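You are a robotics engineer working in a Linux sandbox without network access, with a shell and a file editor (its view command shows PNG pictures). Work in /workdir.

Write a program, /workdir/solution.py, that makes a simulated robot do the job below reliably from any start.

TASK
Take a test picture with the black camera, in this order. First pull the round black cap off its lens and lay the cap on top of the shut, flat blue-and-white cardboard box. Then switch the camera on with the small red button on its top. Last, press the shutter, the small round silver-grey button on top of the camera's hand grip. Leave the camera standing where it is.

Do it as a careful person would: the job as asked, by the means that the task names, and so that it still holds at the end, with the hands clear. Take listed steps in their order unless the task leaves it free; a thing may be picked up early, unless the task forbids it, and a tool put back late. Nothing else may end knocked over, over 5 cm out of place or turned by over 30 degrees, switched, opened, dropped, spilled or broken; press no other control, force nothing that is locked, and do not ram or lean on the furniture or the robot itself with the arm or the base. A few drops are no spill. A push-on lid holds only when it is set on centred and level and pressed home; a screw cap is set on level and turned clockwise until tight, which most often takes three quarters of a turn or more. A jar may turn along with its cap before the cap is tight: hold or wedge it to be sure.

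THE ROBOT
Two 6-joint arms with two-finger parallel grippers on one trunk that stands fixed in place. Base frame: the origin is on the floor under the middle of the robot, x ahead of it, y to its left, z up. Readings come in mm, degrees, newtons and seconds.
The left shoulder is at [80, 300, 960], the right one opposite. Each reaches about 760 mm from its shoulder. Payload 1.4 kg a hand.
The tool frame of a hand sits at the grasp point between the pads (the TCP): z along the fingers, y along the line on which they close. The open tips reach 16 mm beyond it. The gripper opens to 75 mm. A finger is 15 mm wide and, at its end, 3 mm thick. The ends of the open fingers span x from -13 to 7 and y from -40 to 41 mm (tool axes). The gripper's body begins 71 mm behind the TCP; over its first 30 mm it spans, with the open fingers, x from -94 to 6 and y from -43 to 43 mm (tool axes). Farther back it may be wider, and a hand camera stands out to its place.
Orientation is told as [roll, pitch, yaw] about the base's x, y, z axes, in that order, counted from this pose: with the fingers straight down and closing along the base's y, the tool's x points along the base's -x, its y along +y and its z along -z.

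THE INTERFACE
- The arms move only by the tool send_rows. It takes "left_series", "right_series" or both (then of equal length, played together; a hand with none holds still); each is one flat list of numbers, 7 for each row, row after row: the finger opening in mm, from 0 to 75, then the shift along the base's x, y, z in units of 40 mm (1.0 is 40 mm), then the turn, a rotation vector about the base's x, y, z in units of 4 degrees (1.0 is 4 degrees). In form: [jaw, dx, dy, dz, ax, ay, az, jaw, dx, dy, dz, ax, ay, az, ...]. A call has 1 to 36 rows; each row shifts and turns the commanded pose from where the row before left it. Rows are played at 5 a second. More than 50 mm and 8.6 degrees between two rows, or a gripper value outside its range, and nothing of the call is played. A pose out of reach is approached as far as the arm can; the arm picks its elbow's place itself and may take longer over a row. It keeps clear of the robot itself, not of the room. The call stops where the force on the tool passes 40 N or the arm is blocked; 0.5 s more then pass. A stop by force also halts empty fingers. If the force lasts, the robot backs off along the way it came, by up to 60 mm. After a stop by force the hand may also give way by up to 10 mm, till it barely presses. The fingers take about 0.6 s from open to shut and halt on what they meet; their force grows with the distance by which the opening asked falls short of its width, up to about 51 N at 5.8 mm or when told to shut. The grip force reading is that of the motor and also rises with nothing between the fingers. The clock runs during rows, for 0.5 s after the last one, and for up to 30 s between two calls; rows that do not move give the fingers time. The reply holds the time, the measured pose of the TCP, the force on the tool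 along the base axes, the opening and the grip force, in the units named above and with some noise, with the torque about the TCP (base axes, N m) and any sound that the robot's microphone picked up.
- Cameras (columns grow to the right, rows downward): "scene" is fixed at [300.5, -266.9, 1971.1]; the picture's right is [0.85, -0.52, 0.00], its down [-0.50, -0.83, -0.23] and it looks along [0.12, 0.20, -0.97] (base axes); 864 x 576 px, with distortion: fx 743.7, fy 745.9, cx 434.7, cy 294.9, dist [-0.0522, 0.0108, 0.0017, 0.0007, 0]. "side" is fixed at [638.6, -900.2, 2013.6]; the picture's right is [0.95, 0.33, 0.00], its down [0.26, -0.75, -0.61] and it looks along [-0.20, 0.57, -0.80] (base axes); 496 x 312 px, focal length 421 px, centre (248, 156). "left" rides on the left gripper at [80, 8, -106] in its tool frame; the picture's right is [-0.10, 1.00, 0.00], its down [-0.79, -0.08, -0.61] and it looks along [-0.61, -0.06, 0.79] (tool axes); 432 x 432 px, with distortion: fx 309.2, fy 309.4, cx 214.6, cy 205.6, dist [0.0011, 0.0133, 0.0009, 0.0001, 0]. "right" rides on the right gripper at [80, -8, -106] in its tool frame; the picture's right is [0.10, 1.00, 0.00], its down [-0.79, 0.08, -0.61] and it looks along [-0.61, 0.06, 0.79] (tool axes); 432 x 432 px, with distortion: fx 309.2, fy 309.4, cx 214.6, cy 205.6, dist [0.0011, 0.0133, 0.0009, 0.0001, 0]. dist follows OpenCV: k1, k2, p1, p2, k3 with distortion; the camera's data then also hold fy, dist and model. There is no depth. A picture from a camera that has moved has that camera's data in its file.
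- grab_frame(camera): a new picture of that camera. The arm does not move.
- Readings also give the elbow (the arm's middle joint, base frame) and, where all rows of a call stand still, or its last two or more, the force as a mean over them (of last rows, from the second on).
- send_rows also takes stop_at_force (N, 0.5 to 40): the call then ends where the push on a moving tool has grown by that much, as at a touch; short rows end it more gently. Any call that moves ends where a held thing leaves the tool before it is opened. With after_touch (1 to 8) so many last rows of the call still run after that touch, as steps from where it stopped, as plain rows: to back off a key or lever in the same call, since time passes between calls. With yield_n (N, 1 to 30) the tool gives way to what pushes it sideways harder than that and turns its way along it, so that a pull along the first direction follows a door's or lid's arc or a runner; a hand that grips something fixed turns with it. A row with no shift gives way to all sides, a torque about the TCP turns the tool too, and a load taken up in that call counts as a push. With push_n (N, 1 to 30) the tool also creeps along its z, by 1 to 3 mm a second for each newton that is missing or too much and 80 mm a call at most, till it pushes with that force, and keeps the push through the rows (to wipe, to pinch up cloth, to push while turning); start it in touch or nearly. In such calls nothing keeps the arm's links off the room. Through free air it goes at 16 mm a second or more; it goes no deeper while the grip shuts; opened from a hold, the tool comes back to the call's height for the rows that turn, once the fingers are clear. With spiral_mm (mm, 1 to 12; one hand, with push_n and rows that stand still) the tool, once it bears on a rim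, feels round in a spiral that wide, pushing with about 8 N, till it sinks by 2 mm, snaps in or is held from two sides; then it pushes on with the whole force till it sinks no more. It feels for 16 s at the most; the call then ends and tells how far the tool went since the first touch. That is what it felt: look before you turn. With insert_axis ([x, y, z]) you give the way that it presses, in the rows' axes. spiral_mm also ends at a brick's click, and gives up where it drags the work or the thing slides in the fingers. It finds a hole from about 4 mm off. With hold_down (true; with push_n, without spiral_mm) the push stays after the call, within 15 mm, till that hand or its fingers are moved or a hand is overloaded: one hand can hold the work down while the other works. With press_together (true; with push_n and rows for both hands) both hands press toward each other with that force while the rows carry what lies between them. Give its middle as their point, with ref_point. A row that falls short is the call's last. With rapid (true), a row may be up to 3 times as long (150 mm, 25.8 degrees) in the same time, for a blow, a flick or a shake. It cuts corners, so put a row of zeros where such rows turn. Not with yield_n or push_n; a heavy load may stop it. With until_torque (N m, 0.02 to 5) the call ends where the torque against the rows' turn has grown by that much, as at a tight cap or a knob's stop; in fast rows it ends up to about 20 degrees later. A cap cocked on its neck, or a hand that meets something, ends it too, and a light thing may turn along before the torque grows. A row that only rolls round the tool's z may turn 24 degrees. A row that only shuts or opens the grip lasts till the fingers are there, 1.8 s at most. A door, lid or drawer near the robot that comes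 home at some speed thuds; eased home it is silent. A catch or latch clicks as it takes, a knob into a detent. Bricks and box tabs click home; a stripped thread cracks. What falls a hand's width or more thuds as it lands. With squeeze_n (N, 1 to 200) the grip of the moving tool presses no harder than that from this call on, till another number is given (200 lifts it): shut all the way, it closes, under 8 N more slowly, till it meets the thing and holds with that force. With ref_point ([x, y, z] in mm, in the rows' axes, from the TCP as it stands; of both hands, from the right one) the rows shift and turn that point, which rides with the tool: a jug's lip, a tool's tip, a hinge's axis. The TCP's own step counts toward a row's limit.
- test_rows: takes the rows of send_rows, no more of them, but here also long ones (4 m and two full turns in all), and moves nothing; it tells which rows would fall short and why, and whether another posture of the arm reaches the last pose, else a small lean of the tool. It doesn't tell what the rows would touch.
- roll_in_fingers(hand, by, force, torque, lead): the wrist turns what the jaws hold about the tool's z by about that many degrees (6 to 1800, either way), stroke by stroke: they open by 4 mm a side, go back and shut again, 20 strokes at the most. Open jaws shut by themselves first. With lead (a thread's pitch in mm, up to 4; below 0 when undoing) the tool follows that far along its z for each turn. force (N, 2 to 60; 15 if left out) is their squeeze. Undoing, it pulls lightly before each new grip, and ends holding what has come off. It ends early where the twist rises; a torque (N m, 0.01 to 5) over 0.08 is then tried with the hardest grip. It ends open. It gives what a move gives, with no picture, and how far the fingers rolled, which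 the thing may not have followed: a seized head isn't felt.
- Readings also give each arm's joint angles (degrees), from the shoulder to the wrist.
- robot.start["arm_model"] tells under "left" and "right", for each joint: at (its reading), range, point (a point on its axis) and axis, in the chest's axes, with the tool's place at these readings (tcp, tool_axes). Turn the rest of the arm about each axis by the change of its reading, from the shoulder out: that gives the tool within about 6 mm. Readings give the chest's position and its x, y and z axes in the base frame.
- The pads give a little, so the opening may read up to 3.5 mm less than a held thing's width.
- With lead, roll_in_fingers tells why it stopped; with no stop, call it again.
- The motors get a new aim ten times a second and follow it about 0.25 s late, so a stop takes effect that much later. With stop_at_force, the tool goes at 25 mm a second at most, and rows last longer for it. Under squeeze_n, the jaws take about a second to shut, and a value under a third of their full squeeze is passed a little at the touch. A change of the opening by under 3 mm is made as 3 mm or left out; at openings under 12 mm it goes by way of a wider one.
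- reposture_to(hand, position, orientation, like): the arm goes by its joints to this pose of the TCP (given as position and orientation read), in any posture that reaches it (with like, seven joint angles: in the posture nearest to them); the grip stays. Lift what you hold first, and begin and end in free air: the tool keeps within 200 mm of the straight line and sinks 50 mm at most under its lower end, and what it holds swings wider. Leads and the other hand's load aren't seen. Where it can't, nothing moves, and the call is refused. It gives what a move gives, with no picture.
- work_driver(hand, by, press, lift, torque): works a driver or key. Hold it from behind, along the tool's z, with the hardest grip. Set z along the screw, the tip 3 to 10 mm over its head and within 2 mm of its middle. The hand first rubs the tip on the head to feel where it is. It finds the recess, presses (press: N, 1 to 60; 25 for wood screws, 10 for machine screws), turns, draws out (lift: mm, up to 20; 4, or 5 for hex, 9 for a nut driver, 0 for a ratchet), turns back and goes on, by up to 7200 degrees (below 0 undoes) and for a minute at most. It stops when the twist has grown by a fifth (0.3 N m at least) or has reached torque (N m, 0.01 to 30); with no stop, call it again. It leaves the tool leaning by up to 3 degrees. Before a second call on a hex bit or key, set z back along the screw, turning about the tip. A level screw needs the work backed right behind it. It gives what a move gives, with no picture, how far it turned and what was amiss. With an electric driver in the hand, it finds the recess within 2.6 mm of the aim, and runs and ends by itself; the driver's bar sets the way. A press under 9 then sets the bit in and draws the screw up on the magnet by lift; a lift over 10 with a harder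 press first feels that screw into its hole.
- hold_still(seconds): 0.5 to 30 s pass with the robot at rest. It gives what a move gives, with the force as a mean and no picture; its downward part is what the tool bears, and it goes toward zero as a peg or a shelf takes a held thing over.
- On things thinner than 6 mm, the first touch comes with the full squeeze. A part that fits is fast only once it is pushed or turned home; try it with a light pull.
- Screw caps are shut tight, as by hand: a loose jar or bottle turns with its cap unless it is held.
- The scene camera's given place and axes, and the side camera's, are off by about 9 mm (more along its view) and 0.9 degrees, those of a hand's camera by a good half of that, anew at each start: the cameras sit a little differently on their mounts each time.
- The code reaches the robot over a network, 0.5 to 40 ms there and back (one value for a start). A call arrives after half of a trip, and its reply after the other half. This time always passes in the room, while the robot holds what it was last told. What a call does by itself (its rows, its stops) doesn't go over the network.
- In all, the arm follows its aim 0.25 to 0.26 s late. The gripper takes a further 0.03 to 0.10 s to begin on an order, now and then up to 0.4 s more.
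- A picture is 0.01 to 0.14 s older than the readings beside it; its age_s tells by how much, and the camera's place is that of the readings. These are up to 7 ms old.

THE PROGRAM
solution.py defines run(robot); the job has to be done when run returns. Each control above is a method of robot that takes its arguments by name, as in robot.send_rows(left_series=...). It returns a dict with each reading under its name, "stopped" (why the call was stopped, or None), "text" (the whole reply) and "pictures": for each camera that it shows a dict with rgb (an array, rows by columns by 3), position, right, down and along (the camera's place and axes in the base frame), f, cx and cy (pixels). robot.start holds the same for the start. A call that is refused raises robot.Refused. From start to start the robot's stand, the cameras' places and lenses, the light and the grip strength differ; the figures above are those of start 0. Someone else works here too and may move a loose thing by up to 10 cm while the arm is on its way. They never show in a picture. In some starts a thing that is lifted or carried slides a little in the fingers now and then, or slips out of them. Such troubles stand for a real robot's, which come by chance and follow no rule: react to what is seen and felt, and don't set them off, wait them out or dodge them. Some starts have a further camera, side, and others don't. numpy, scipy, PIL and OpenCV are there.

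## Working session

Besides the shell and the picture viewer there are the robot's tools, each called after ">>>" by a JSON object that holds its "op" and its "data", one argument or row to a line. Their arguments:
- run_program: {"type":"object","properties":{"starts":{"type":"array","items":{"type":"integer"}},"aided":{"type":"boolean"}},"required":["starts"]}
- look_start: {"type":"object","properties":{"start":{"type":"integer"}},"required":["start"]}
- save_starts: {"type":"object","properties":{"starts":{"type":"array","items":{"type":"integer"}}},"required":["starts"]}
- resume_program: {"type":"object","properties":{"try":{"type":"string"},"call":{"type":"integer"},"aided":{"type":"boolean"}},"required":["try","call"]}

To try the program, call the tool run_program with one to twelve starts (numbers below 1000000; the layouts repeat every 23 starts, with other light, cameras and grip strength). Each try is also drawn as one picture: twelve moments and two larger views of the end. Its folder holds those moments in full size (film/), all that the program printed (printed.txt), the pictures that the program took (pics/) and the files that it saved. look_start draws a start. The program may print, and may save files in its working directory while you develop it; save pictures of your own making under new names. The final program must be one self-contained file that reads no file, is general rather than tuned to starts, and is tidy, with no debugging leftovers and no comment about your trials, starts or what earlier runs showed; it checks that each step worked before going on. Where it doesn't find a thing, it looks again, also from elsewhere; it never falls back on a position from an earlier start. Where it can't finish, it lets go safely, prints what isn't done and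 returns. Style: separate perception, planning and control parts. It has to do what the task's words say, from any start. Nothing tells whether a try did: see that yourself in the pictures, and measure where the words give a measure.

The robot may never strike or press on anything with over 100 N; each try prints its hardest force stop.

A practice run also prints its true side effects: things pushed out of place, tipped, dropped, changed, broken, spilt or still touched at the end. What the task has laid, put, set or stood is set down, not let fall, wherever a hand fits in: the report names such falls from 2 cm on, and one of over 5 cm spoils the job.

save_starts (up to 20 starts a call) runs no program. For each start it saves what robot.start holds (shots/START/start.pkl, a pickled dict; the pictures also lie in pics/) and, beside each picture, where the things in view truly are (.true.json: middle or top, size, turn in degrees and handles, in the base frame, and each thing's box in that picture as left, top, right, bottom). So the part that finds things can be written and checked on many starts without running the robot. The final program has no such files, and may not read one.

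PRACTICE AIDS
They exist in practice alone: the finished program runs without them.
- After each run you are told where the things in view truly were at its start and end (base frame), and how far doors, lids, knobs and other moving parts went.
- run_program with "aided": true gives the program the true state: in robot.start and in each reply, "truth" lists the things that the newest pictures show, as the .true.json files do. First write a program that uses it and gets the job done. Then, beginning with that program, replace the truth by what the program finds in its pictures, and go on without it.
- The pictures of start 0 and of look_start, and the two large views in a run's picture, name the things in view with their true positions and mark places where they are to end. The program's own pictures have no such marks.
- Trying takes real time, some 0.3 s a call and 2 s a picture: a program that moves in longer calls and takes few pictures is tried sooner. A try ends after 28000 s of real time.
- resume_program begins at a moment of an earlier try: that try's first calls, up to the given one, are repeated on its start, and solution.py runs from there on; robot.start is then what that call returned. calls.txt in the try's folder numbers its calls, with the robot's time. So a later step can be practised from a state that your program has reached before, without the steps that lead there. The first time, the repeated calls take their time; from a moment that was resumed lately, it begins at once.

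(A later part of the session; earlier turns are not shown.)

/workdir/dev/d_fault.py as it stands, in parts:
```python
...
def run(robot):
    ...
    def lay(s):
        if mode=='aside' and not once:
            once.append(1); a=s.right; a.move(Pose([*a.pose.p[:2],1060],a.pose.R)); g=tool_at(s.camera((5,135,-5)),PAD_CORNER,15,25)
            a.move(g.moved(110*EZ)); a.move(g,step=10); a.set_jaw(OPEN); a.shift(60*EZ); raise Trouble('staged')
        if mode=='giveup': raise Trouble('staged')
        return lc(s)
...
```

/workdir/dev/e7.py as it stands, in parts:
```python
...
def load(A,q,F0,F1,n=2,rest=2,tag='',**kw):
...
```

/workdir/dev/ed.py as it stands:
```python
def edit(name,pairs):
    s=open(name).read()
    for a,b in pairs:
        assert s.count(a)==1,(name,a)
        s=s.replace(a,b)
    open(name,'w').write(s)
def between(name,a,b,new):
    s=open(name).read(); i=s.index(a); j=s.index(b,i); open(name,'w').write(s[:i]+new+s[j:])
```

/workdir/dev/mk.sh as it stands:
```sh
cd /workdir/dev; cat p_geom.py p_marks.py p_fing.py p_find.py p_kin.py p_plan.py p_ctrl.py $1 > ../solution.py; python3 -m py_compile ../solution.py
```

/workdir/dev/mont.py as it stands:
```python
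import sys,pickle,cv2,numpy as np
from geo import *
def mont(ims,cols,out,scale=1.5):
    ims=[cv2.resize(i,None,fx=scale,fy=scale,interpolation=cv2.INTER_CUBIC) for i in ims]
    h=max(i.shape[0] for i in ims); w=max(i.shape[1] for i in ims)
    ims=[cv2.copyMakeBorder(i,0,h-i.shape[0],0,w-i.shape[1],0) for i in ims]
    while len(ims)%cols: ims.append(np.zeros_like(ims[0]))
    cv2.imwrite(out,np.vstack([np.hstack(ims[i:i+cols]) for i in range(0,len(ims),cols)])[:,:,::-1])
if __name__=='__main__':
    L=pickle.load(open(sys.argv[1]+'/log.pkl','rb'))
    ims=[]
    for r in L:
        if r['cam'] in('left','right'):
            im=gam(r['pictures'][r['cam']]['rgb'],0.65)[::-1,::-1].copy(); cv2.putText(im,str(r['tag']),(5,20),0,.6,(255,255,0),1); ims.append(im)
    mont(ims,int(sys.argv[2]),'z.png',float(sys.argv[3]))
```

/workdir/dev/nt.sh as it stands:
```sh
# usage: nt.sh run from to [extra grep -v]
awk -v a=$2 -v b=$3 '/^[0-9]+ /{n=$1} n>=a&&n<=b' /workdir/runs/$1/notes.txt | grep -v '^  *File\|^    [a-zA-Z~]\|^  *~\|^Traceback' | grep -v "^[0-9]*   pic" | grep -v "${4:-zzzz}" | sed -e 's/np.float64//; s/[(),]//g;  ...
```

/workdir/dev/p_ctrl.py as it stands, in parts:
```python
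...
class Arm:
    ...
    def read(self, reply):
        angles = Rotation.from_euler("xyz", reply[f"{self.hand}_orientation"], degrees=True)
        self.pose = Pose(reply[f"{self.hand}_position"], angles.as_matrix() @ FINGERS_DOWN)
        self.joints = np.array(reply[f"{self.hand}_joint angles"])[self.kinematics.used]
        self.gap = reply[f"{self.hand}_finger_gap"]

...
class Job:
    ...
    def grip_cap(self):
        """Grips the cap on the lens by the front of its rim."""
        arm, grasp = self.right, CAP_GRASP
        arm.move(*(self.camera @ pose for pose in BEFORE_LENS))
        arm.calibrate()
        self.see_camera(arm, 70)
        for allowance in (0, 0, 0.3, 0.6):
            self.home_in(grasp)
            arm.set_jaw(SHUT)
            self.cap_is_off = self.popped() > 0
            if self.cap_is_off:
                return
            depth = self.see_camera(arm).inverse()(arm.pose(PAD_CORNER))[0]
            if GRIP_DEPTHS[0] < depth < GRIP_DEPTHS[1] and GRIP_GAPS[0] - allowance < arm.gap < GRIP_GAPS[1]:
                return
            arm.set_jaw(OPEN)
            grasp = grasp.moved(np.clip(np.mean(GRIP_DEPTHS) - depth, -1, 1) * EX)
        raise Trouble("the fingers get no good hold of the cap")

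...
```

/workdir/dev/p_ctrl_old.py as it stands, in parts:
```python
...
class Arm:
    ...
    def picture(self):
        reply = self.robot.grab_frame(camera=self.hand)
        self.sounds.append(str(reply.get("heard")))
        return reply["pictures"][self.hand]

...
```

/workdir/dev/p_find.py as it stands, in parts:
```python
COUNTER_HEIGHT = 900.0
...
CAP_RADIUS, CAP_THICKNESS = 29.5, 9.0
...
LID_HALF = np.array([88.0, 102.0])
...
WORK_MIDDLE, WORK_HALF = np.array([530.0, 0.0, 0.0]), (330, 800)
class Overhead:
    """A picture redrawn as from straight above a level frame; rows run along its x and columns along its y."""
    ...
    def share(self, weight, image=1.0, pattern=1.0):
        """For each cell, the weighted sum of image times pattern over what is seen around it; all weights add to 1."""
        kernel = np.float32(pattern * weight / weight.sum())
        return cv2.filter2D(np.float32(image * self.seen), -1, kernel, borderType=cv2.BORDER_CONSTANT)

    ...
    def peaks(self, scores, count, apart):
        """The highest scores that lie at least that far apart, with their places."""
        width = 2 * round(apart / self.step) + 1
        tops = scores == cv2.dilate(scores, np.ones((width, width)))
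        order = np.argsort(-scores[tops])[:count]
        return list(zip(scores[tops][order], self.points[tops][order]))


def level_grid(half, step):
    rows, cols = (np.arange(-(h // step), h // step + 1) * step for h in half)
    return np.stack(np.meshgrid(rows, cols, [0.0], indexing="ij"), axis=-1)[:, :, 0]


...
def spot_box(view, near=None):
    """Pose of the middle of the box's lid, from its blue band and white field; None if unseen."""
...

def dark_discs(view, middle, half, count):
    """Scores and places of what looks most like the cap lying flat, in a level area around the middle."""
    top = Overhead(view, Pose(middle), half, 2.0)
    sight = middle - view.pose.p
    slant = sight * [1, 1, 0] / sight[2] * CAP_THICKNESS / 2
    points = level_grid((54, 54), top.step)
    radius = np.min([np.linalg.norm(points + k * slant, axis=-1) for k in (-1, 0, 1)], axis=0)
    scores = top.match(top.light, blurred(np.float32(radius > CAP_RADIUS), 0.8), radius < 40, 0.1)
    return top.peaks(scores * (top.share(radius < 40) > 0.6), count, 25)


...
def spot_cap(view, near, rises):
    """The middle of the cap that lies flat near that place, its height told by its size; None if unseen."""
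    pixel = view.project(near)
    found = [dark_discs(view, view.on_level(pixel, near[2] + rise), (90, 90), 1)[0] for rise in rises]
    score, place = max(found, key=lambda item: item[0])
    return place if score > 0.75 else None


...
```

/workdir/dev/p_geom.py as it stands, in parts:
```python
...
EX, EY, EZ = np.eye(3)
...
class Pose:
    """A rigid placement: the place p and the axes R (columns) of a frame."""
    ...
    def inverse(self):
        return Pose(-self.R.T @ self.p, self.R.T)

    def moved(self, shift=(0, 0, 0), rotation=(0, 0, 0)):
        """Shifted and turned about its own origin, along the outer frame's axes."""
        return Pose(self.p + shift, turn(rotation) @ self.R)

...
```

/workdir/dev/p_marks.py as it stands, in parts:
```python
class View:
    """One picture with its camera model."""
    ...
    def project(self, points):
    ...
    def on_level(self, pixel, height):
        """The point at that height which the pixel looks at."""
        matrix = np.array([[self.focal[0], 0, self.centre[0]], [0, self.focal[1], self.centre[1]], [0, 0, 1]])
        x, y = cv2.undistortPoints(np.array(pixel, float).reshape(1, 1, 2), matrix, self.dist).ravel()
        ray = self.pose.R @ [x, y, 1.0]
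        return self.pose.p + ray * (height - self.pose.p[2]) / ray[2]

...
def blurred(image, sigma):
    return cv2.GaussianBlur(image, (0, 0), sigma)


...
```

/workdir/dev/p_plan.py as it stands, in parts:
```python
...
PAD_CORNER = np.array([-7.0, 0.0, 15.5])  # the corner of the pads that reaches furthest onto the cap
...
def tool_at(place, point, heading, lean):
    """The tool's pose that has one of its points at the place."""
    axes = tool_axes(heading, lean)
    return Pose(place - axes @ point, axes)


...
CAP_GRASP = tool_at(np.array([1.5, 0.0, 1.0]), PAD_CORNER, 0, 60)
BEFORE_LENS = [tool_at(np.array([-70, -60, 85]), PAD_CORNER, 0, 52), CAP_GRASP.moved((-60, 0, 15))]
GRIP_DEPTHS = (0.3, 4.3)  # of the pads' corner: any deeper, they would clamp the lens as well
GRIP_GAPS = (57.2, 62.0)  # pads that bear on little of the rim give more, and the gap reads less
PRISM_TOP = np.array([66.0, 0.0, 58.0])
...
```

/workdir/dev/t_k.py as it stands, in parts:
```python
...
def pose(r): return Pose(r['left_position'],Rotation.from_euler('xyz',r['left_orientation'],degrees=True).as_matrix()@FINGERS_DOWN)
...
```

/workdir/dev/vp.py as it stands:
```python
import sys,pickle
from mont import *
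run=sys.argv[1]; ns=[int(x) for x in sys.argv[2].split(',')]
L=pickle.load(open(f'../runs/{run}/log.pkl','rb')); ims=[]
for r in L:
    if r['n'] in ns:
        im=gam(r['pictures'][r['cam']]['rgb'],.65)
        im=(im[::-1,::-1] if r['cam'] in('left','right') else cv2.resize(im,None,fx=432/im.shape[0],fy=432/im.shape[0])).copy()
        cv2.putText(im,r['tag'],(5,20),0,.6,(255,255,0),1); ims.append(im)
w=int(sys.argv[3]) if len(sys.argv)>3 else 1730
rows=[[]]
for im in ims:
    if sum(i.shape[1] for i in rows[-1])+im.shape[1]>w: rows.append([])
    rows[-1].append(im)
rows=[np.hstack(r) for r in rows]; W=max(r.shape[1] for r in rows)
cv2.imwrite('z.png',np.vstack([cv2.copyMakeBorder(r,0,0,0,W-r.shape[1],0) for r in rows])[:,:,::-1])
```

```bash
cd /workdir/dev; sh nt.sh 025_start7 44 90 "^ *fit_marks" | cut -c1-150
```

```text
45 r pull_cap/shift [401.7 -49.4 956.6] F [2.7 2.8 0.5] gap 57.8 q [49. 3. 127. -6. 131. 30.] 
47 r pull_cap/shift [396.2 -48.7 958.7] F [3.3 2.1 -0.4] gap 57.8 q [50. 2. 128. -5. 132. 30.] 
49 r pull_cap/shift [385.1 -49.3 970.1] F [2.8 1.5 0.8] gap 57.8 q [51. -0. 128. -1. 133. 32.] 
50 l pull_cap/withdraw/lift_off [500.9 -48.9 1014.6] F [-7.4 5.1 -3.6] gap 0.0 q [35. 49. 32. 62. 76. -14.] 
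51 l pull_cap/withdraw/shift [496.1 -44. 1053.] F [-3.4 3. -0.6] gap 0.0 q [35. 52. 17. 71. 75. -14.] 
52 l pull_cap/withdraw/swing [463.5 -16.7 1075.1] F [-8.5 6.3 -7.4] gap 0.0 q [36. 29. 54. 55. 81. -9.] 
53 l pull_cap/withdraw/swing [332.5 247.4 1092.7] F [-1.6 0.2 -1.4] gap 0.0 q [16. -25. 107. 54. 101. 11.] 
54 r lay [383.4 -51.9 1051.] F [0.4 -0.3 -1.3] gap 57.8 q [51. -5. 112. 20. 133. 32.] 
55 r lay [419.4 58.9 1067.7] F [-5.3 -5.5 -3.3] gap 57.8 q [49. 47. 21. 82. 110. 33.] 
56 r lay [425.5 73.2 944.3] F [1.5 2.6 4.4] gap 57.8 q [48. 52. 37. 70. 104. 30.] 
57 r lay/set_jaw [424.8 73.4 933.4] F [-6.9 -6.7 -2.4] gap 74.8 q [48. 54. 36. 71. 104. 30.] 
58 r lay/shift [442. 92.3 968.7] F [-4. -4. -1.8] gap 74.8 q [48. 60. 18. 76. 104. 30.] 
59 r stand_back/set_jaw [437.6 87. 937.3] F [-24. -27.3 -11.4] gap 74.7 q [48. 59. 26. 73. 104. 30.] stopped in row 6 right hand: the force on the too
60 r stand_back/set_jaw [434.7 84. 927.3] F [5.6 6.6 1.2] gap 74.8 q [48. 61. 24. 75. 104. 30.] stopped in row 1 right hand: the force on the tool pas
61 r stand_back/set_jaw [437.8 87.2 937.7] F [4.9 6. 4.8] gap 74.8 q [48. 60. 24. 74. 104. 30.] 
62 r stand_back/withdraw/shift [436.7 88.5 936.7] F [0.5 1.1 -2.1] gap 74.8 q [48. 60. 25. 73. 104. 30.] stopped in row 3 right hand: the force on the
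63 r stand_back/set_jaw [437. 88. 936.3] F [8.8 8.7 3.6] gap 74.7 q [48. 58. 28. 72. 104. 30.] 
64 r stand_back/withdraw/shift [441.6 94.8 957.5] F [-6.5 -7.7 -3.9] gap 74.8 q [48. 59. 22. 73. 104. 30.] 
65 r stand_back/withdraw/swing [409.9 58.2 1086.7] F [4.9 5.7 5.1] gap 74.8 q [48. 28. 53. 58. 100. 9.] 
66 r stand_back/withdraw/swing [325.5 -249.2 1088.7] F [1.7 1.2 2.1] gap 74.8 q [16. -26. 108. 55. 101. 10.] 
 spot_fallen_cap None
 spot_fallen_cap None
69 l pick_up_cap [339.1 63.4 1089.5] F [-2.5 3.3 -3.9] gap 0.0 q [44. 16. 60. 84. 107. 41.] 
73 l pick_up_cap [329.3 246.2 1089.5] F [1. -1.1 1.5] gap 0.0 q [16. -25. 107. 55. 102. 12.] 
 spot_fallen_cap None
 spot_fallen_cap None
 spot_fallen_cap None
74 l pick_up_cap [339.2 430.6 1088.6] F [-1.7 -1.2 -3.8] gap 0.0 q [-28. 0. 80. 77. 79. -25.] 
78 l pick_up_cap [330.7 251.1 1094.5] F [1.6 1.5 1.6] gap 0.0 q [14. -25. 106. 55. 99. 10.] 
 spot_fallen_cap None
 spot_fallen_cap None
 spot_fallen_cap None
79 r pick_up_cap [340.7 -62.5 1094.] F [-2.4 -4.5 -4.2] gap 74.8 q [44. 17. 59. 85. 107. 41.] 
83 r pick_up_cap [327.7 -248.9 1088.1] F [1.3 2.4 2.3] gap 74.8 q [16. -26. 108. 55. 101. 12.] 
 spot_fallen_cap None
 spot_fallen_cap None
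 spot_fallen_cap None
84 r pick_up_cap [341.9 -431.9 1089.5] F [-1.6 2.4 -3.] gap 74.8 q [-28. 0. 79. 77. 79. -26.] 
88 r pick_up_cap [329.5 -250. 1089.1] F [0.8 0. 2.1] gap 74.8 q [15. -25. 107. 55. 100. 11.] 
 spot_fallen_cap None
 spot_fallen_cap None
 spot_fallen_cap None
89 r let_go/stand_back/set_jaw [329.5 -249.9 1089.] F [1.2 0.1 1.4] gap 74.8 q [15. -25. 107. 55. 100. 11.] 
```

```bash
cd /workdir/dev; python3 - <<'E'
import pickle
L=pickle.load(open('/workdir/runs/025_start3/log.pkl','rb'))
last=None
for r in L:
    t={x['name']:x for x in r.get('truth',[])}
    s=(t.get('lens focus ring',{}).get('now'),t.get('camera',{}).get('centre'),t.get('camera',{}).get('yaw'),t.get('lens cap',{}).get('centre'),t.get('lens cap',{}).get('tilt'))
    if s!=last and r['n']<100: print(r['n'],r['cam'],s)
    last=s
print([x for x in L[8]['truth'] if 'ring' in x['name'] or 'cap' in x['name']])
E
python3 vp.py 025_start3 47,49,58,60,81,83
```

```text
2 left (0.0, [451.0, 40.0, 948.0], -90.0, [385.0, 38.0, 937.0], 90)
49 right (0.1, [451.0, 40.0, 948.0], -90.0, [385.0, 37.0, 937.0], 90)
60 right (7.9, [451.0, 40.0, 948.0], -90.0, [385.0, 37.0, 937.0], 90)
83 left (7.7, [451.0, 40.0, 948.0], -89.0, [385.0, 37.0, 937.0], 90)
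85 left (7.7, [451.0, 39.0, 948.0], -89.0, [381.0, 36.0, 936.0], 90)
87 left (7.7, [451.0, 39.0, 948.0], -89.0, [376.0, 37.0, 938.0], 90)
89 left (7.7, [451.0, 39.0, 948.0], -89.0, [371.0, 37.0, 941.0], 90)
[{'name': 'lens focus ring', 'centre': [407.0, 38.0, 937.0], 'handles': [[412.0, 38.0, 937.0]], 'moves': 'turns', 'axis': [-1.0, 0.0, 0.0], 'pivot': [424.0, 38.0, 937.0], 'now': 0.0, 'shut_open': [0.0, 90.0]}, {'name': 'lens cap', 'centre': [385.0, 38.0, 937.0], 'size': [59.0, 59.0, 9.0], 'yaw': -90.0, 'tilt': 90, 'foot_top_z': [907.0, 966.0]}, {'name': 'bottle cap', 'centre': [750.0, -72.0, 1122.0], 'size': [44.0, 44.0, 34.0], 'yaw': -70.0, 'tilt': 0, 'foot_top_z': [1105.0, 1139.0]}]
```

View /workdir/dev/z.png

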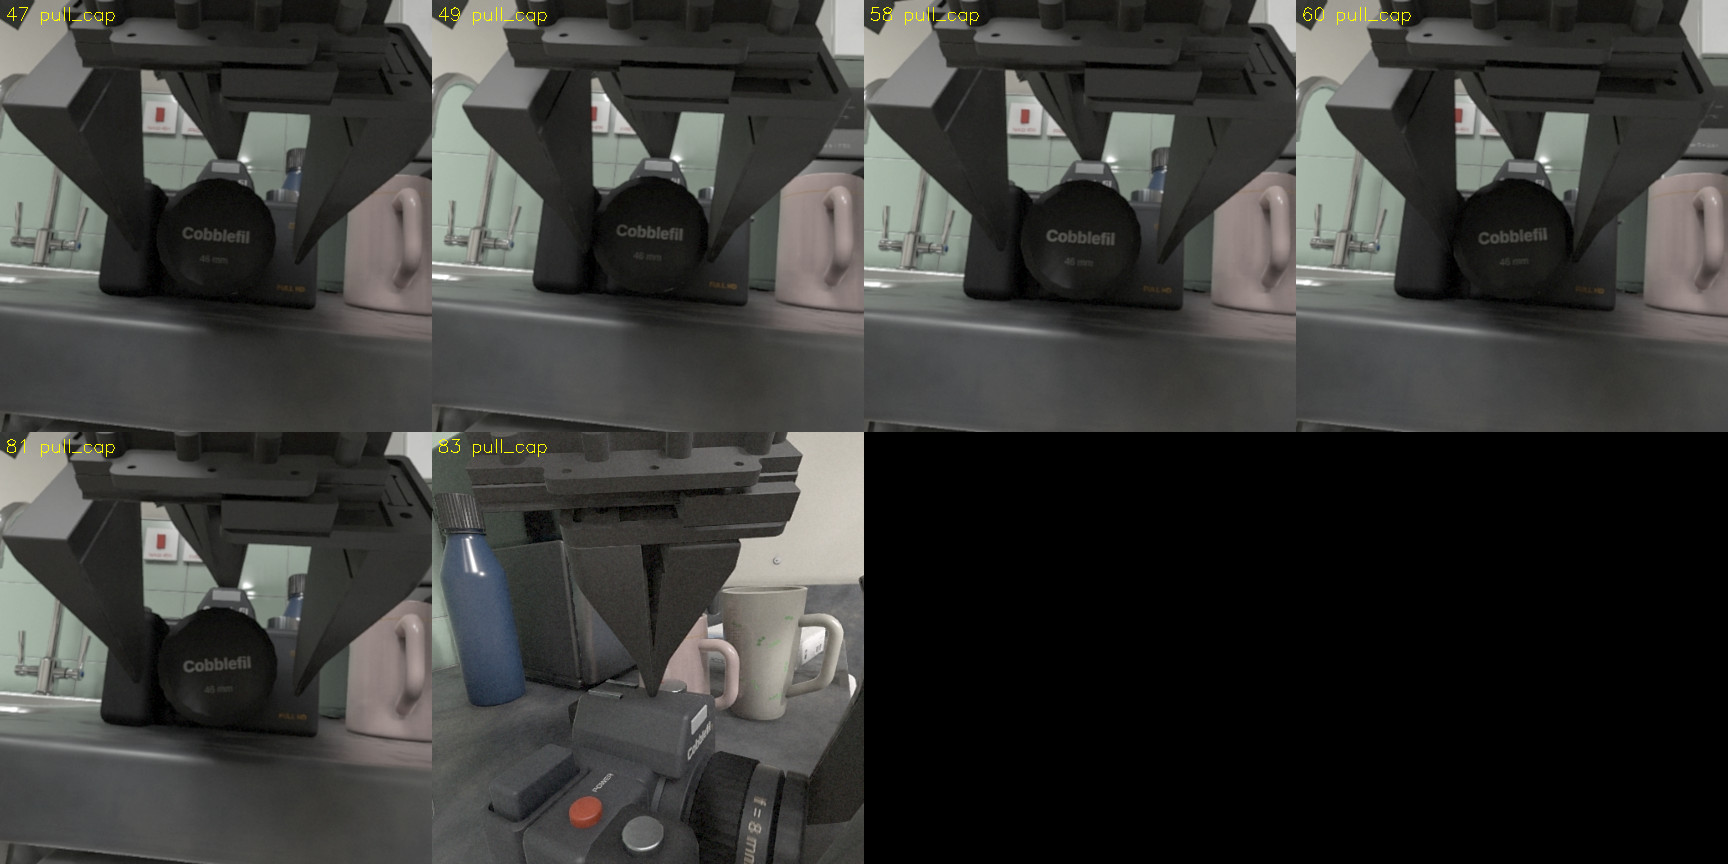

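```bash
cd /workdir/dev; cat > t_cap2.py <<'E'
import pickle,sys,glob
src=''.join(open(f).read() for f in 'p_geom.py p_marks.py p_fing.py p_find.py'.split()); exec(src)
np.set_printoptions(precision=0,suppress=True)
level = WORK_MIDDLE + (COUNTER_HEIGHT + CAP_THICKNESS / 2) * EZ
for run,cap in (('025_start5',(468,92)),('025_start3',(391,154)),('025_start7',(443,57))):
    A=pickle.load(open(f'../runs/{run}/log.pkl','rb'))
    first={r['cam']:View(r['pictures'][r['cam']]) for r in A[::-1] if r['cam'] in('scene','side')}
    L=[r for r in A if 'pick_up' in r['tag']][:14]
    for r in L:
        v=View(r['pictures'][r['cam']])
        if r['cam'] in first:
            ch=copy.copy(v); ch.rgb=100*(v.rgb+8)/(first[r['cam']].rgb+8)
            print(run,r['n'],r['cam'],'new',[(round(float(s),2),p[:2]-cap) for s,p in dark_discs(ch,level,WORK_HALF,2)],'plain',[(round(float(s),2),p[:2]-cap) for s,p in dark_discs(v,np.array([*cap,904.5]),(70,70),1)])
        else: print(run,r['n'],r['cam'],[(round(float(s),2),p[:2]-cap) for s,p in dark_discs(v,level,WORK_HALF,2)])
E
python3 t_cap2.py | sed 's/array//g; s/[()]//g; s/  */ /g'
```

```text
025_start5 59 scene new [0.43, [-228., 294.], 0.41, [-206., -358.]] plain [0.48, [ 16., -64.]]
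025_start5 60 side new [0.54, [-96., 462.], 0.46, [-244., -168.]] plain [0.54, [-42., 32.]]
025_start5 62 left [0.58, [ 88., 230.], 0.55, [ 18., -58.]]
025_start5 63 scene new [0.56, [-252., 262.], 0.52, [-216., 54.]] plain [0.51, [ 18., -62.]]
025_start5 64 side new [0.57, [-220., 282.], 0.57, [-60., 202.]] plain [0.53, [-64., -12.]]
025_start5 67 left [0.55, [300., -34.], 0.55, [138., 6.]]
025_start5 68 scene new [0.56, [-252., 262.], 0.54, [-168., 516.]] plain [0.49, [ 16., -64.]]
025_start5 69 side new [0.72, [-60., 696.], 0.51, [-262., 530.]] plain [0.54, [-42., 30.]]
025_start5 72 right [0.65, [286., -94.], 0.59, [ 370., -248.]]
025_start5 73 scene new [0.66, [-226., 38.], 0.51, [-208., -350.]] plain [0.48, [ 18., -64.]]
025_start5 74 side new [0.66, [-244., -166.], 0.59, [-76., 56.]] plain [0.45, [ 14., -26.]]
025_start5 77 right [0.57, [ 168., -306.], 0.5, [ 300., -128.]]
025_start5 78 scene new [0.59, [ -40., -472.], 0.55, [-194., -616.]] plain [0.48, [ 16., -64.]]
025_start5 79 side new [0.63, [-112., -320.], 0.63, [-248., -166.]] plain [0.48, [ 12., -22.]]
025_start3 104 scene new [0.55, [-117., 250.], 0.45, [-109., 392.]] plain [0.46, [-10., -2.]]
025_start3 105 side new [0.53, [-169., 60.], 0.42, [-185., -576.]] plain [0.61, [-60., 40.]]
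025_start3 107 left [0.6, [ 61., -66.], 0.54, [ 27., -126.]]
025_start3 108 scene new [0.56, [-165., 150.], 0.53, [ 57., -134.]] plain [0.62, [-40., 42.]]
025_start3 109 side new [0.68, [-155., -564.], 0.54, [-143., -494.]] plain [0.63, [ 44., -58.]]
025_start3 112 left [0.57, [ 427., -210.], 0.56, [453., 450.]]
025_start3 113 scene new [0.58, [83., 56.], 0.5, [ 1., 132.]] plain [0.46, [ 20., -64.]]
025_start3 114 side new [0.52, [-163., 60.], 0.43, [-127., 58.]] plain [0.61, [-60., 40.]]
025_start3 117 right [0.62, [ 419., -106.], 0.62, [ 181., -486.]]
025_start3 118 scene new [0.59, [-71., 10.], 0.59, [ 185., -616.]] plain [0.64, [-64., 10.]]
025_start3 119 side new [0.62, [-151., -948.], 0.62, [-181., -690.]] plain [0.61, [-60., 40.]]
025_start3 122 right [0.73, [ -15., -558.], 0.64, [427., -98.]]
025_start3 123 scene new [0.58, [-155., -638.], 0.56, [ -63., -692.]] plain [0.46, [ 20., -64.]]
025_start3 124 side new [0.59, [-185., -688.], 0.55, [ -9., -534.]] plain [0.62, [-60., 40.]]
025_start7 67 scene new [0.5, [-215., 375.], 0.49, [-145., 367.]] plain [0.49, [ 32., -62.]]
025_start7 68 side new [0.59, [-209., 619.], 0.51, [-217., 199.]] plain [0.37, [ 32., -62.]]
025_start7 70 left [0.63, [ 21., -65.], 0.53, [ 263., -383.]]
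025_start7 71 scene new [0.59, [-203., 543.], 0.56, [-125., 165.]] plain [0.47, [ 32., -60.]]
025_start7 72 side new [0.58, [-151., 343.], 0.56, [-177., 463.]] plain [0.36, [ 34., -62.]]
025_start7 75 left [0.58, [357., 553.], 0.55, [ 97., 431.]]
025_start7 76 scene new [0.59, [-203., 543.], 0.58, [-237., 357.]] plain [0.49, [ 32., -62.]]
025_start7 77 side new [0.51, [-217., 199.], 0.5, [-237., 585.]] plain [0.4, [ 40., -42.]]
025_start7 80 right [0.63, [ 293., -469.], 0.6, [ 43., -93.]]
025_start7 81 scene new [0.65, [-119., 123.], 0.6, [-215., -215.]] plain [0.51, [ 32., -64.]]
025_start7 82 side new [0.62, [-237., -53.], 0.61, [-111., 525.]] plain [0.42, [ 44., -14.]]
025_start7 85 right [0.6, [ 325., -345.], 0.58, [ 297., -125.]]
025_start7 86 scene new [0.59, [-215., -215.], 0.56, [ 117., -593.]] plain [0.49, [ 32., -62.]]
025_start7 87 side new [0.64, [-105., -115.], 0.64, [-207., 629.]] plain [0.38, [ 34., -62.]]
```

```bash
cd /workdir/dev; cat > t_cap3.py <<'E'
import pickle,sys,glob
src=''.join(open(f).read() for f in 'p_geom.py p_marks.py'.split()); exec(src)
rows=[]
for run,cap,ns in (('025_start5',(468,92),(59,60,62)),('025_start3',(391,154),(104,105,107)),('025_start7',(443,57),(67,68,70))):
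    A={r['n']:r for r in pickle.load(open(f'../runs/{run}/log.pkl','rb'))}; ims=[]
    for n in ns:
        r=A[n]; v=View(r['pictures'][r['cam']]); c=np.array([*cap,905.]); u,w=v.project(c); h=int(110*v.focal[0]/np.linalg.norm(v.pose.p-c))
        im=cv2.resize(cv2.getRectSubPix(v.rgb,(2*h,2*h),(float(u),float(w))),(300,300),interpolation=cv2.INTER_CUBIC)
        ims.append(255*np.clip(im/255,0,1)**.6)
    rows.append(np.hstack(ims))
cv2.imwrite('z.png',np.vstack(rows)[:,:,::-1].astype(np.uint8))
E
python3 t_cap3.py
```

```text
(no output)
```

View /workdir/dev/z.png

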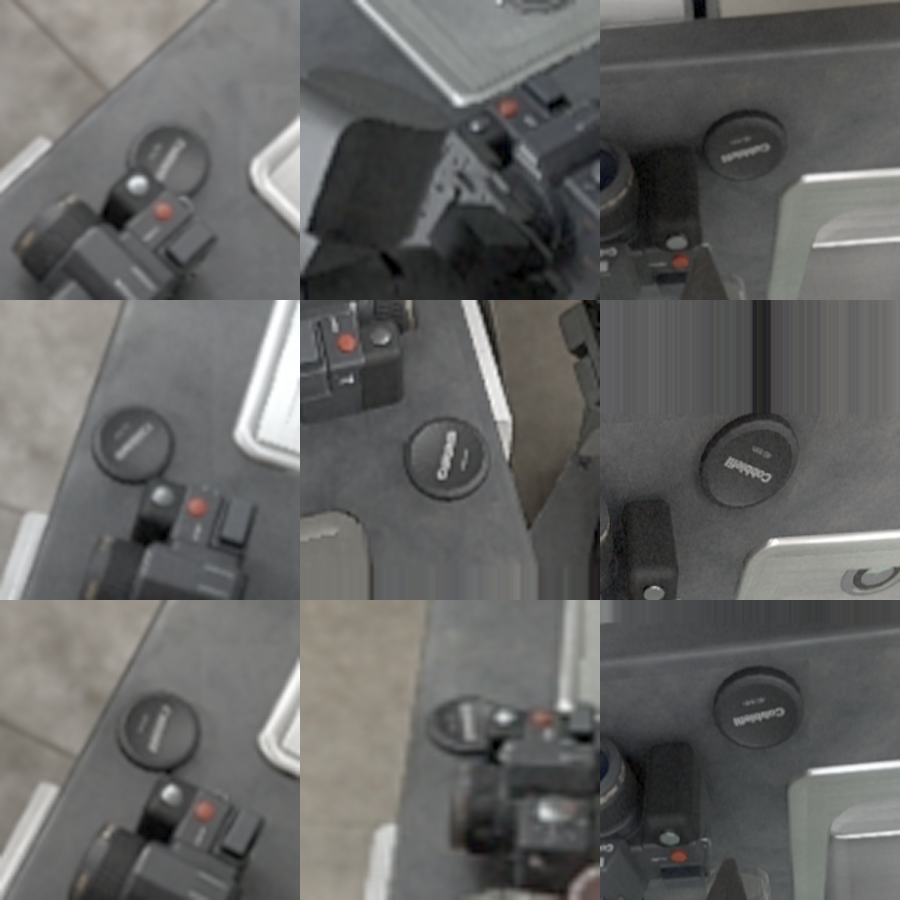

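```bash
cd /workdir/dev; cat > t_cap4.py <<'E'
import pickle,sys,glob
src=''.join(open(f).read() for f in 'p_geom.py p_marks.py p_fing.py p_find.py'.split()); exec(src)
np.set_printoptions(precision=0,suppress=True)
EPS=float(sys.argv[1]); SIG=float(sys.argv[2]); STEP=1.5
def rims(view, middle, half, count):
    top = Overhead(view, Pose(middle), half, STEP)
    sight = middle - view.pose.p
    slant = sight * [1, 1, 0] / sight[2] * CAP_THICKNESS / 2
    points = level_grid((54, 54), top.step)
    radius = np.min([np.linalg.norm(points + k * slant*SL, axis=-1) for k in (-1, 0, 1)], axis=0)
    slopes = np.gradient(blurred(top.light, SIG), top.step)
    size = np.sqrt(slopes[0]**2+slopes[1]**2+EPS**2)
    w=np.exp(-((radius-CAP_RADIUS-OFF)/1.2)**2)
    scores=sum(top.share(w, s/size, o) for s,o in zip(slopes,np.gradient(radius,top.step)))
    return top.peaks(scores, count, 25)
SL=float(sys.argv[3]); OFF=float(sys.argv[4])
level = WORK_MIDDLE + (COUNTER_HEIGHT + CAP_THICKNESS / 2) * EZ
T=[];F=[]
for run,cap in (('025_start5',(468,92)),('025_start3',(391,154)),('025_start7',(443,57))):
    A=pickle.load(open(f'../runs/{run}/log.pkl','rb'))
    L=[r for r in A if 'pick_up' in r['tag']][:14]; L=L[:3]+[r for r in L[3:] if r['cam'] in('left','right')]
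    for r in L:
        v=View(r['pictures'][r['cam']]); o=rims(v,level,WORK_HALF,4)
        t=[round(float(s),2) for s,p in o if np.linalg.norm(p[:2]-cap)<45]; f=[(round(float(s),2),p[:2]) for s,p in o if np.linalg.norm(p[:2]-cap)>=45]
        print(run[-6:],r['n'],r['cam'],t,f[0])
E
python3 t_cap4.py 0.01 1.0 0.6 0 | sed 's/array//g; s/[()]//g; s/  */ /g'
```

```text
start5 59 scene [] 0.99, [ 568., -142.]
start5 60 side [] 0.95, [616., -90.]
start5 62 left [0.89] 0.75, [467., -28.]
start5 67 left [] 0.65, [808., 98.]
start5 72 right [0.72] 0.79, [752., -3.]
start5 77 right [] 0.67, [ 617., -220.]
start3 104 scene [0.96] 0.99, [502., -78.]
start3 105 side [0.82] 0.87, [ 514., -201.]
start3 107 left [0.83] 0.74, [418., 27.]
start3 112 left [] 0.69, [707., 723.]
start3 117 right [] 0.74, [810., 50.]
start3 122 right [] 0.68, [ 394., -402.]
start7 67 scene [0.86] 0.97, [ 566., -174.]
start7 68 side [] 0.88, [574., -84.]
start7 70 left [0.93] 0.71, [468., -15.]
start7 75 left [] 0.68, [809., 486.]
start7 80 right [] 0.65, [485., -36.]
start7 85 right [] 0.67, [ 762., -290.]
```

```bash
cd /workdir/dev; cat > t_cap5.py <<'E'
import pickle,sys,glob
src=''.join(open(f).read() for f in 'p_geom.py p_marks.py p_fing.py p_find.py'.split()); exec(src)
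np.set_printoptions(precision=0,suppress=True)
STEP=1.5
def rims(view, middle, half, count):
    top = Overhead(view, Pose(middle), half, STEP)
    sight = middle - view.pose.p
    slant = sight * [1, 1, 0] / sight[2] * CAP_THICKNESS / 2
    points = level_grid((54, 54), top.step)
    radius = np.min([np.linalg.norm(points + k * slant*SL, axis=-1) for k in (-1, 0, 1)], axis=0)
    slopes = np.gradient(blurred(top.light, SIG), top.step)
    size = np.sqrt(slopes[0]**2+slopes[1]**2+EPS**2)
    w=np.exp(-((radius-CAP_RADIUS-OFF)/1.2)**2)
    scores=sum(top.share(w, s/size, o) for s,o in zip(slopes,np.gradient(radius,top.step)))
    return top.peaks(scores, count, 25)
level = WORK_MIDDLE + (COUNTER_HEIGHT + CAP_THICKNESS / 2) * EZ
data=[]
for run,cap in (('025_start5',(468,92)),('025_start3',(391,154)),('025_start7',(443,57))):
    A=pickle.load(open(f'../runs/{run}/log.pkl','rb'))
    first={r['cam']:View(r['pictures'][r['cam']]) for r in A[::-1] if r['cam'] in('scene','side')}
    L=[r for r in A if 'pick_up' in r['tag']][:14]
    for r in L:
        v=View(r['pictures'][r['cam']])
        if r['cam'] in first: v.rgb=100*(v.rgb+8)/(first[r['cam']].rgb+8)
        data.append((r['cam'] in first,v,cap))
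for EPS,SIG,SL,OFF in ((0.01,1,.6,0),(0.02,1,.6,0),(0.005,1,.6,0),(0.01,.6,.6,0),(0.01,1,.6,1),(0.01,1,1,0),(0.01,1,.3,1)):
    R={True:([],[]),False:([],[])}
    for fixed,v,cap in data:
        o=rims(v,level,WORK_HALF,3)
        R[fixed][0].extend([round(float(s),2) for s,p in o if np.linalg.norm(p[:2]-cap)<45][:1]); R[fixed][1].extend([round(float(s),2) for s,p in o if np.linalg.norm(p[:2]-cap)>=45][:1])
    print(EPS,SIG,SL,OFF,'| fixed',sorted(R[True][0])[::-1],'F',sorted(R[True][1])[-2:],'| hand',sorted(R[False][0])[::-1],'F',sorted(R[False][1])[-2:])
E
time python3 t_cap5.py
```

```text
0.01 1 0.6 0 | fixed [0.95, 0.95, 0.95, 0.93, 0.89, 0.89, 0.89, 0.88, 0.83, 0.82, 0.81, 0.81, 0.8, 0.73, 0.73, 0.73, 0.72, 0.72, 0.71, 0.69, 0.68, 0.68, 0.68, 0.66] F [0.72, 0.8] | hand [0.93, 0.89, 0.83, 0.72] F [0.75, 0.79]
0.02 1 0.6 0 | fixed [0.93, 0.91, 0.91, 0.9, 0.86, 0.86, 0.86, 0.83, 0.79, 0.79, 0.78, 0.78, 0.77, 0.7, 0.68, 0.67, 0.66, 0.66, 0.66, 0.66, 0.63, 0.63, 0.62, 0.61] F [0.68, 0.75] | hand [0.85, 0.85, 0.79, 0.61] F [0.67, 0.69]
0.005 1 0.6 0 | fixed [0.96, 0.96, 0.96, 0.94, 0.91, 0.9, 0.9, 0.9, 0.84, 0.84, 0.82, 0.82, 0.81, 0.77, 0.77, 0.77, 0.75, 0.74, 0.73, 0.72, 0.71, 0.7, 0.69, 0.69, 0.67] F [0.81, 0.83] | hand [0.95, 0.9, 0.85, 0.77] F [0.8, 0.84]
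0.01 0.6 0.6 0 | fixed [0.94, 0.94, 0.91, 0.89, 0.87, 0.82, 0.82, 0.82, 0.81, 0.81, 0.8, 0.79, 0.78, 0.71, 0.71, 0.7, 0.7, 0.7, 0.7, 0.7, 0.69, 0.68, 0.68, 0.67, 0.62] F [0.71, 0.76] | hand [0.89, 0.89, 0.8, 0.67] F [0.73, 0.77]
0.01 1 0.6 1 | fixed [0.98, 0.97, 0.96, 0.96, 0.96, 0.96, 0.95, 0.94, 0.94, 0.94, 0.93, 0.93, 0.93, 0.76, 0.76, 0.75, 0.75, 0.74, 0.74, 0.73, 0.72, 0.72, 0.72, 0.71, 0.64] F [0.72, 0.75] | hand [0.9, 0.9, 0.87, 0.68] F [0.74, 0.8]
0.01 1 1 0 | fixed [0.97, 0.96, 0.95, 0.95, 0.92, 0.92, 0.92, 0.92, 0.91, 0.91, 0.91, 0.9, 0.9, 0.78, 0.76, 0.74, 0.74, 0.73, 0.73, 0.73, 0.72, 0.72, 0.71, 0.71, 0.66] F [0.71, 0.77] | hand [0.87, 0.86, 0.82, 0.64] F [0.75, 0.79]
0.01 1 0.3 1 | fixed [0.97, 0.96, 0.96, 0.96, 0.95, 0.94, 0.94, 0.93, 0.89, 0.88, 0.88, 0.87, 0.87, 0.76, 0.75, 0.75, 0.74, 0.72, 0.72, 0.72, 0.67, 0.66, 0.66, 0.63] F [0.73, 0.77] | hand [0.94, 0.88, 0.83, 0.75] F [0.77, 0.8]
real	0m22.453s
user	0m21.014s
sys	0m2.365s
```

```bash
cd /workdir/dev; python3 - <<'E'
from ed import *
s=open('p_find.py').read(); i=s.index('def dark_discs(')
open('p_find.py','w').write(s[:i]+'''def cap_rims(view, middle, half):
    """Scores and places of what looks most like the dark rim of the cap lying flat, in a level area around the middle."""
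    top = Overhead(view, Pose(middle), half, 1.5)
    sight = middle - view.pose.p
    slant = 0.3 * CAP_THICKNESS * sight * [1, 1, 0] / sight[2]
    points = level_grid((54, 54), top.step)
    radius = np.min([np.linalg.norm(points + k * slant, axis=-1) for k in (-1, 0, 1)], axis=0)
    outline = np.exp(-((radius - CAP_RADIUS - 1) / 1.2) ** 2)
    slopes = np.array(np.gradient(blurred(top.light, 1.0), top.step))
    slopes /= np.hypot(np.linalg.norm(slopes, axis=0), 0.02)
    scores = sum(top.share(outline, slope, outward) for slope, outward in zip(slopes, np.gradient(radius, top.step)))
    return top.peaks(scores, 3, 25)


def spot_fallen_cap(view, first_views):
    """Where the cap lies on the counter; None if unseen.

    A fixed camera looks into mugs, so there the cap must also be new since that camera's first picture.
    """
    change = copy.copy(view)
    for first in first_views:
        if np.allclose(first.pose.p, view.pose.p):
            change.rgb = 100 * (view.rgb + 8) / (first.rgb + 8)
    for score, place in cap_rims(change, WORK_MIDDLE + (COUNTER_HEIGHT + CAP_THICKNESS / 2) * EZ, WORK_HALF):
        if score > 0.77 and cap_rims(view, place, (60, 60))[0][0] > 0.7:
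            return place
    return None


def spot_cap(view, near, rises):
    """The middle of the cap that lies flat near that place, its height told by its size; None if unseen."""
    pixel = view.project(near)
    found = [cap_rims(view, view.on_level(pixel, near[2] + rise), (90, 90))[0] for rise in rises]
    score, place = max(found, key=lambda item: item[0])
    return place if score > 0.7 else None


def lies_on_lid(view, lid, place):
    """Whether the cap lies near that place, with all of it inside the lid's edges."""
    middle = np.array([*place[:2], lid.p[2] + CAP_THICKNESS / 2])
    return any(score > 0.7 and np.linalg.norm(spot - middle) < 30
               and np.all(np.abs(lid.inverse()(spot)[:2]) < LID_HALF - CAP_RADIUS)
               for score, spot in cap_rims(view, middle, (80, 80)))
''')
E
cat > t_cap6.py <<'E'
import pickle,sys,glob
src=''.join(open(f).read() for f in 'p_geom.py p_marks.py p_fing.py p_find.py'.split()); exec(src)
np.set_printoptions(precision=0,suppress=True)
for d in sorted(glob.glob('../runs/02[04]_*')):
    A=pickle.load(open(d+'/log.pkl','rb')); out=[]
    for cam in ('scene','side'):
        L=[r for r in A if r['cam']==cam]
        P=[r for r in L if 'press' in r['tag']]
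        if not P: continue
        a,b=View(L[0]['pictures'][cam]),View(P[0]['pictures'][cam])
        for v in (a,b):
            lid=spot_box(v)
            out.append(None if lid is None else round(float(cap_rims(v,lid.p+4.5*EZ,(110,110))[0][0]),2))
    print(d[-11:],out)
for run,cap in (('025_start5',(468,92)),('025_start3',(391,154)),('025_start7',(443,57))):
    A=pickle.load(open(f'../runs/{run}/log.pkl','rb'))
    first=list({r['cam']:View(r['pictures'][r['cam']]) for r in A[::-1] if r['cam'] in('scene','side')}.values())
    o=[(r['cam'],spot_fallen_cap(View(r['pictures'][r['cam']]),first)) for r in [r for r in A if 'pick_up' in r['tag']][:14]]
    print(run,[(c,p[:2]-cap) for c,p in o if p is not None])
E
time python3 t_cap6.py | sed 's/array//g'
```

```text
020_start54 [0.71, 0.99]
020_start55 []
020_start56 []
020_start57 [0.69, 0.98]
020_start58 [0.7, 0.97]
020_start59 [0.63, 0.98]
020_start60 [0.68, 0.97]
020_start61 [0.58, 0.97]
020_start62 []
020_start63 [0.65, 0.98]
020_start64 [0.71, 0.98]
020_start65 [0.66, 0.98]
024_start66 [0.63, 0.97]
024_start67 [0.67, 0.98]
024_start68 [0.7, 0.96]
024_start69 [0.68, 0.97]
024_start70 [0.7, 0.97]
024_start71 [0.66, 0.98]
024_start72 [0.59, 0.97]
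024_start73 [0.65, 0.96]
024_start74 [0.7, 0.97]
024_start75 [0.67, 0.96]
024_start76 [0.66, 0.98]
024_start77 [0.7, 0.97]
025_start5 [('left', ([-2., -4.]))]
025_start3 [('scene', ([-12.,   0.])), ('side', ([4., 5.])), ('left', ([12.,  0.])), ('side', ([4., 5.])), ('scene', ([-12.,   0.])), ('side', ([4., 5.])), ('side', ([4., 5.])), ('scene', ([-12.,   0.])), ('side', ([4., 5.]))]
025_start7 [('scene', ([-2., 15.])), ('left', ([-32.,   9.])), ('scene', ([ 0., 15.])), ('scene', ([ 0., 15.])), ('scene', ([-2., 15.])), ('scene', ([-2., 15.]))]
real	0m28.786s
user	0m28.325s
sys	0m0.649s
```

```bash
cd /workdir/dev; python3 - <<'E'
from ed import *
edit('p_find.py',[("return place if score > 0.7 else None","return place if score > 0.75 else None"),("return any(score > 0.7 and","return any(score > 0.85 and")])
edit('p_plan.py',[("GRIP_DEPTHS = (0.3, 4.3)","GRIP_DEPTHS = (-0.7, 4.3)"),("GRIP_GAPS = (57.2, 62.0)","GRIP_GAPS = (57.35, 62.0)")])
edit('p_ctrl.py',[("grasp = grasp.moved(np.clip(np.mean(GRIP_DEPTHS) - depth, -1, 1) * EX)","grasp = CAP_GRASP.moved(np.clip(np.mean(GRIP_DEPTHS) - depth, -0.5, 0.5) * EX)")])
edit('d_fault.py',[("g=tool_at(s.camera((5,135,-5)),PAD_CORNER,15,25)","g=tool_at(s.camera((5,125,-5)),PAD_CORNER,15,25) if s.camera.p[0]<410 else tool_at(s.camera((5,-88,-5)),PAD_CORNER,5,30)")])
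E
sh mk.sh d_fault.py; echo built
```

```text
built
```

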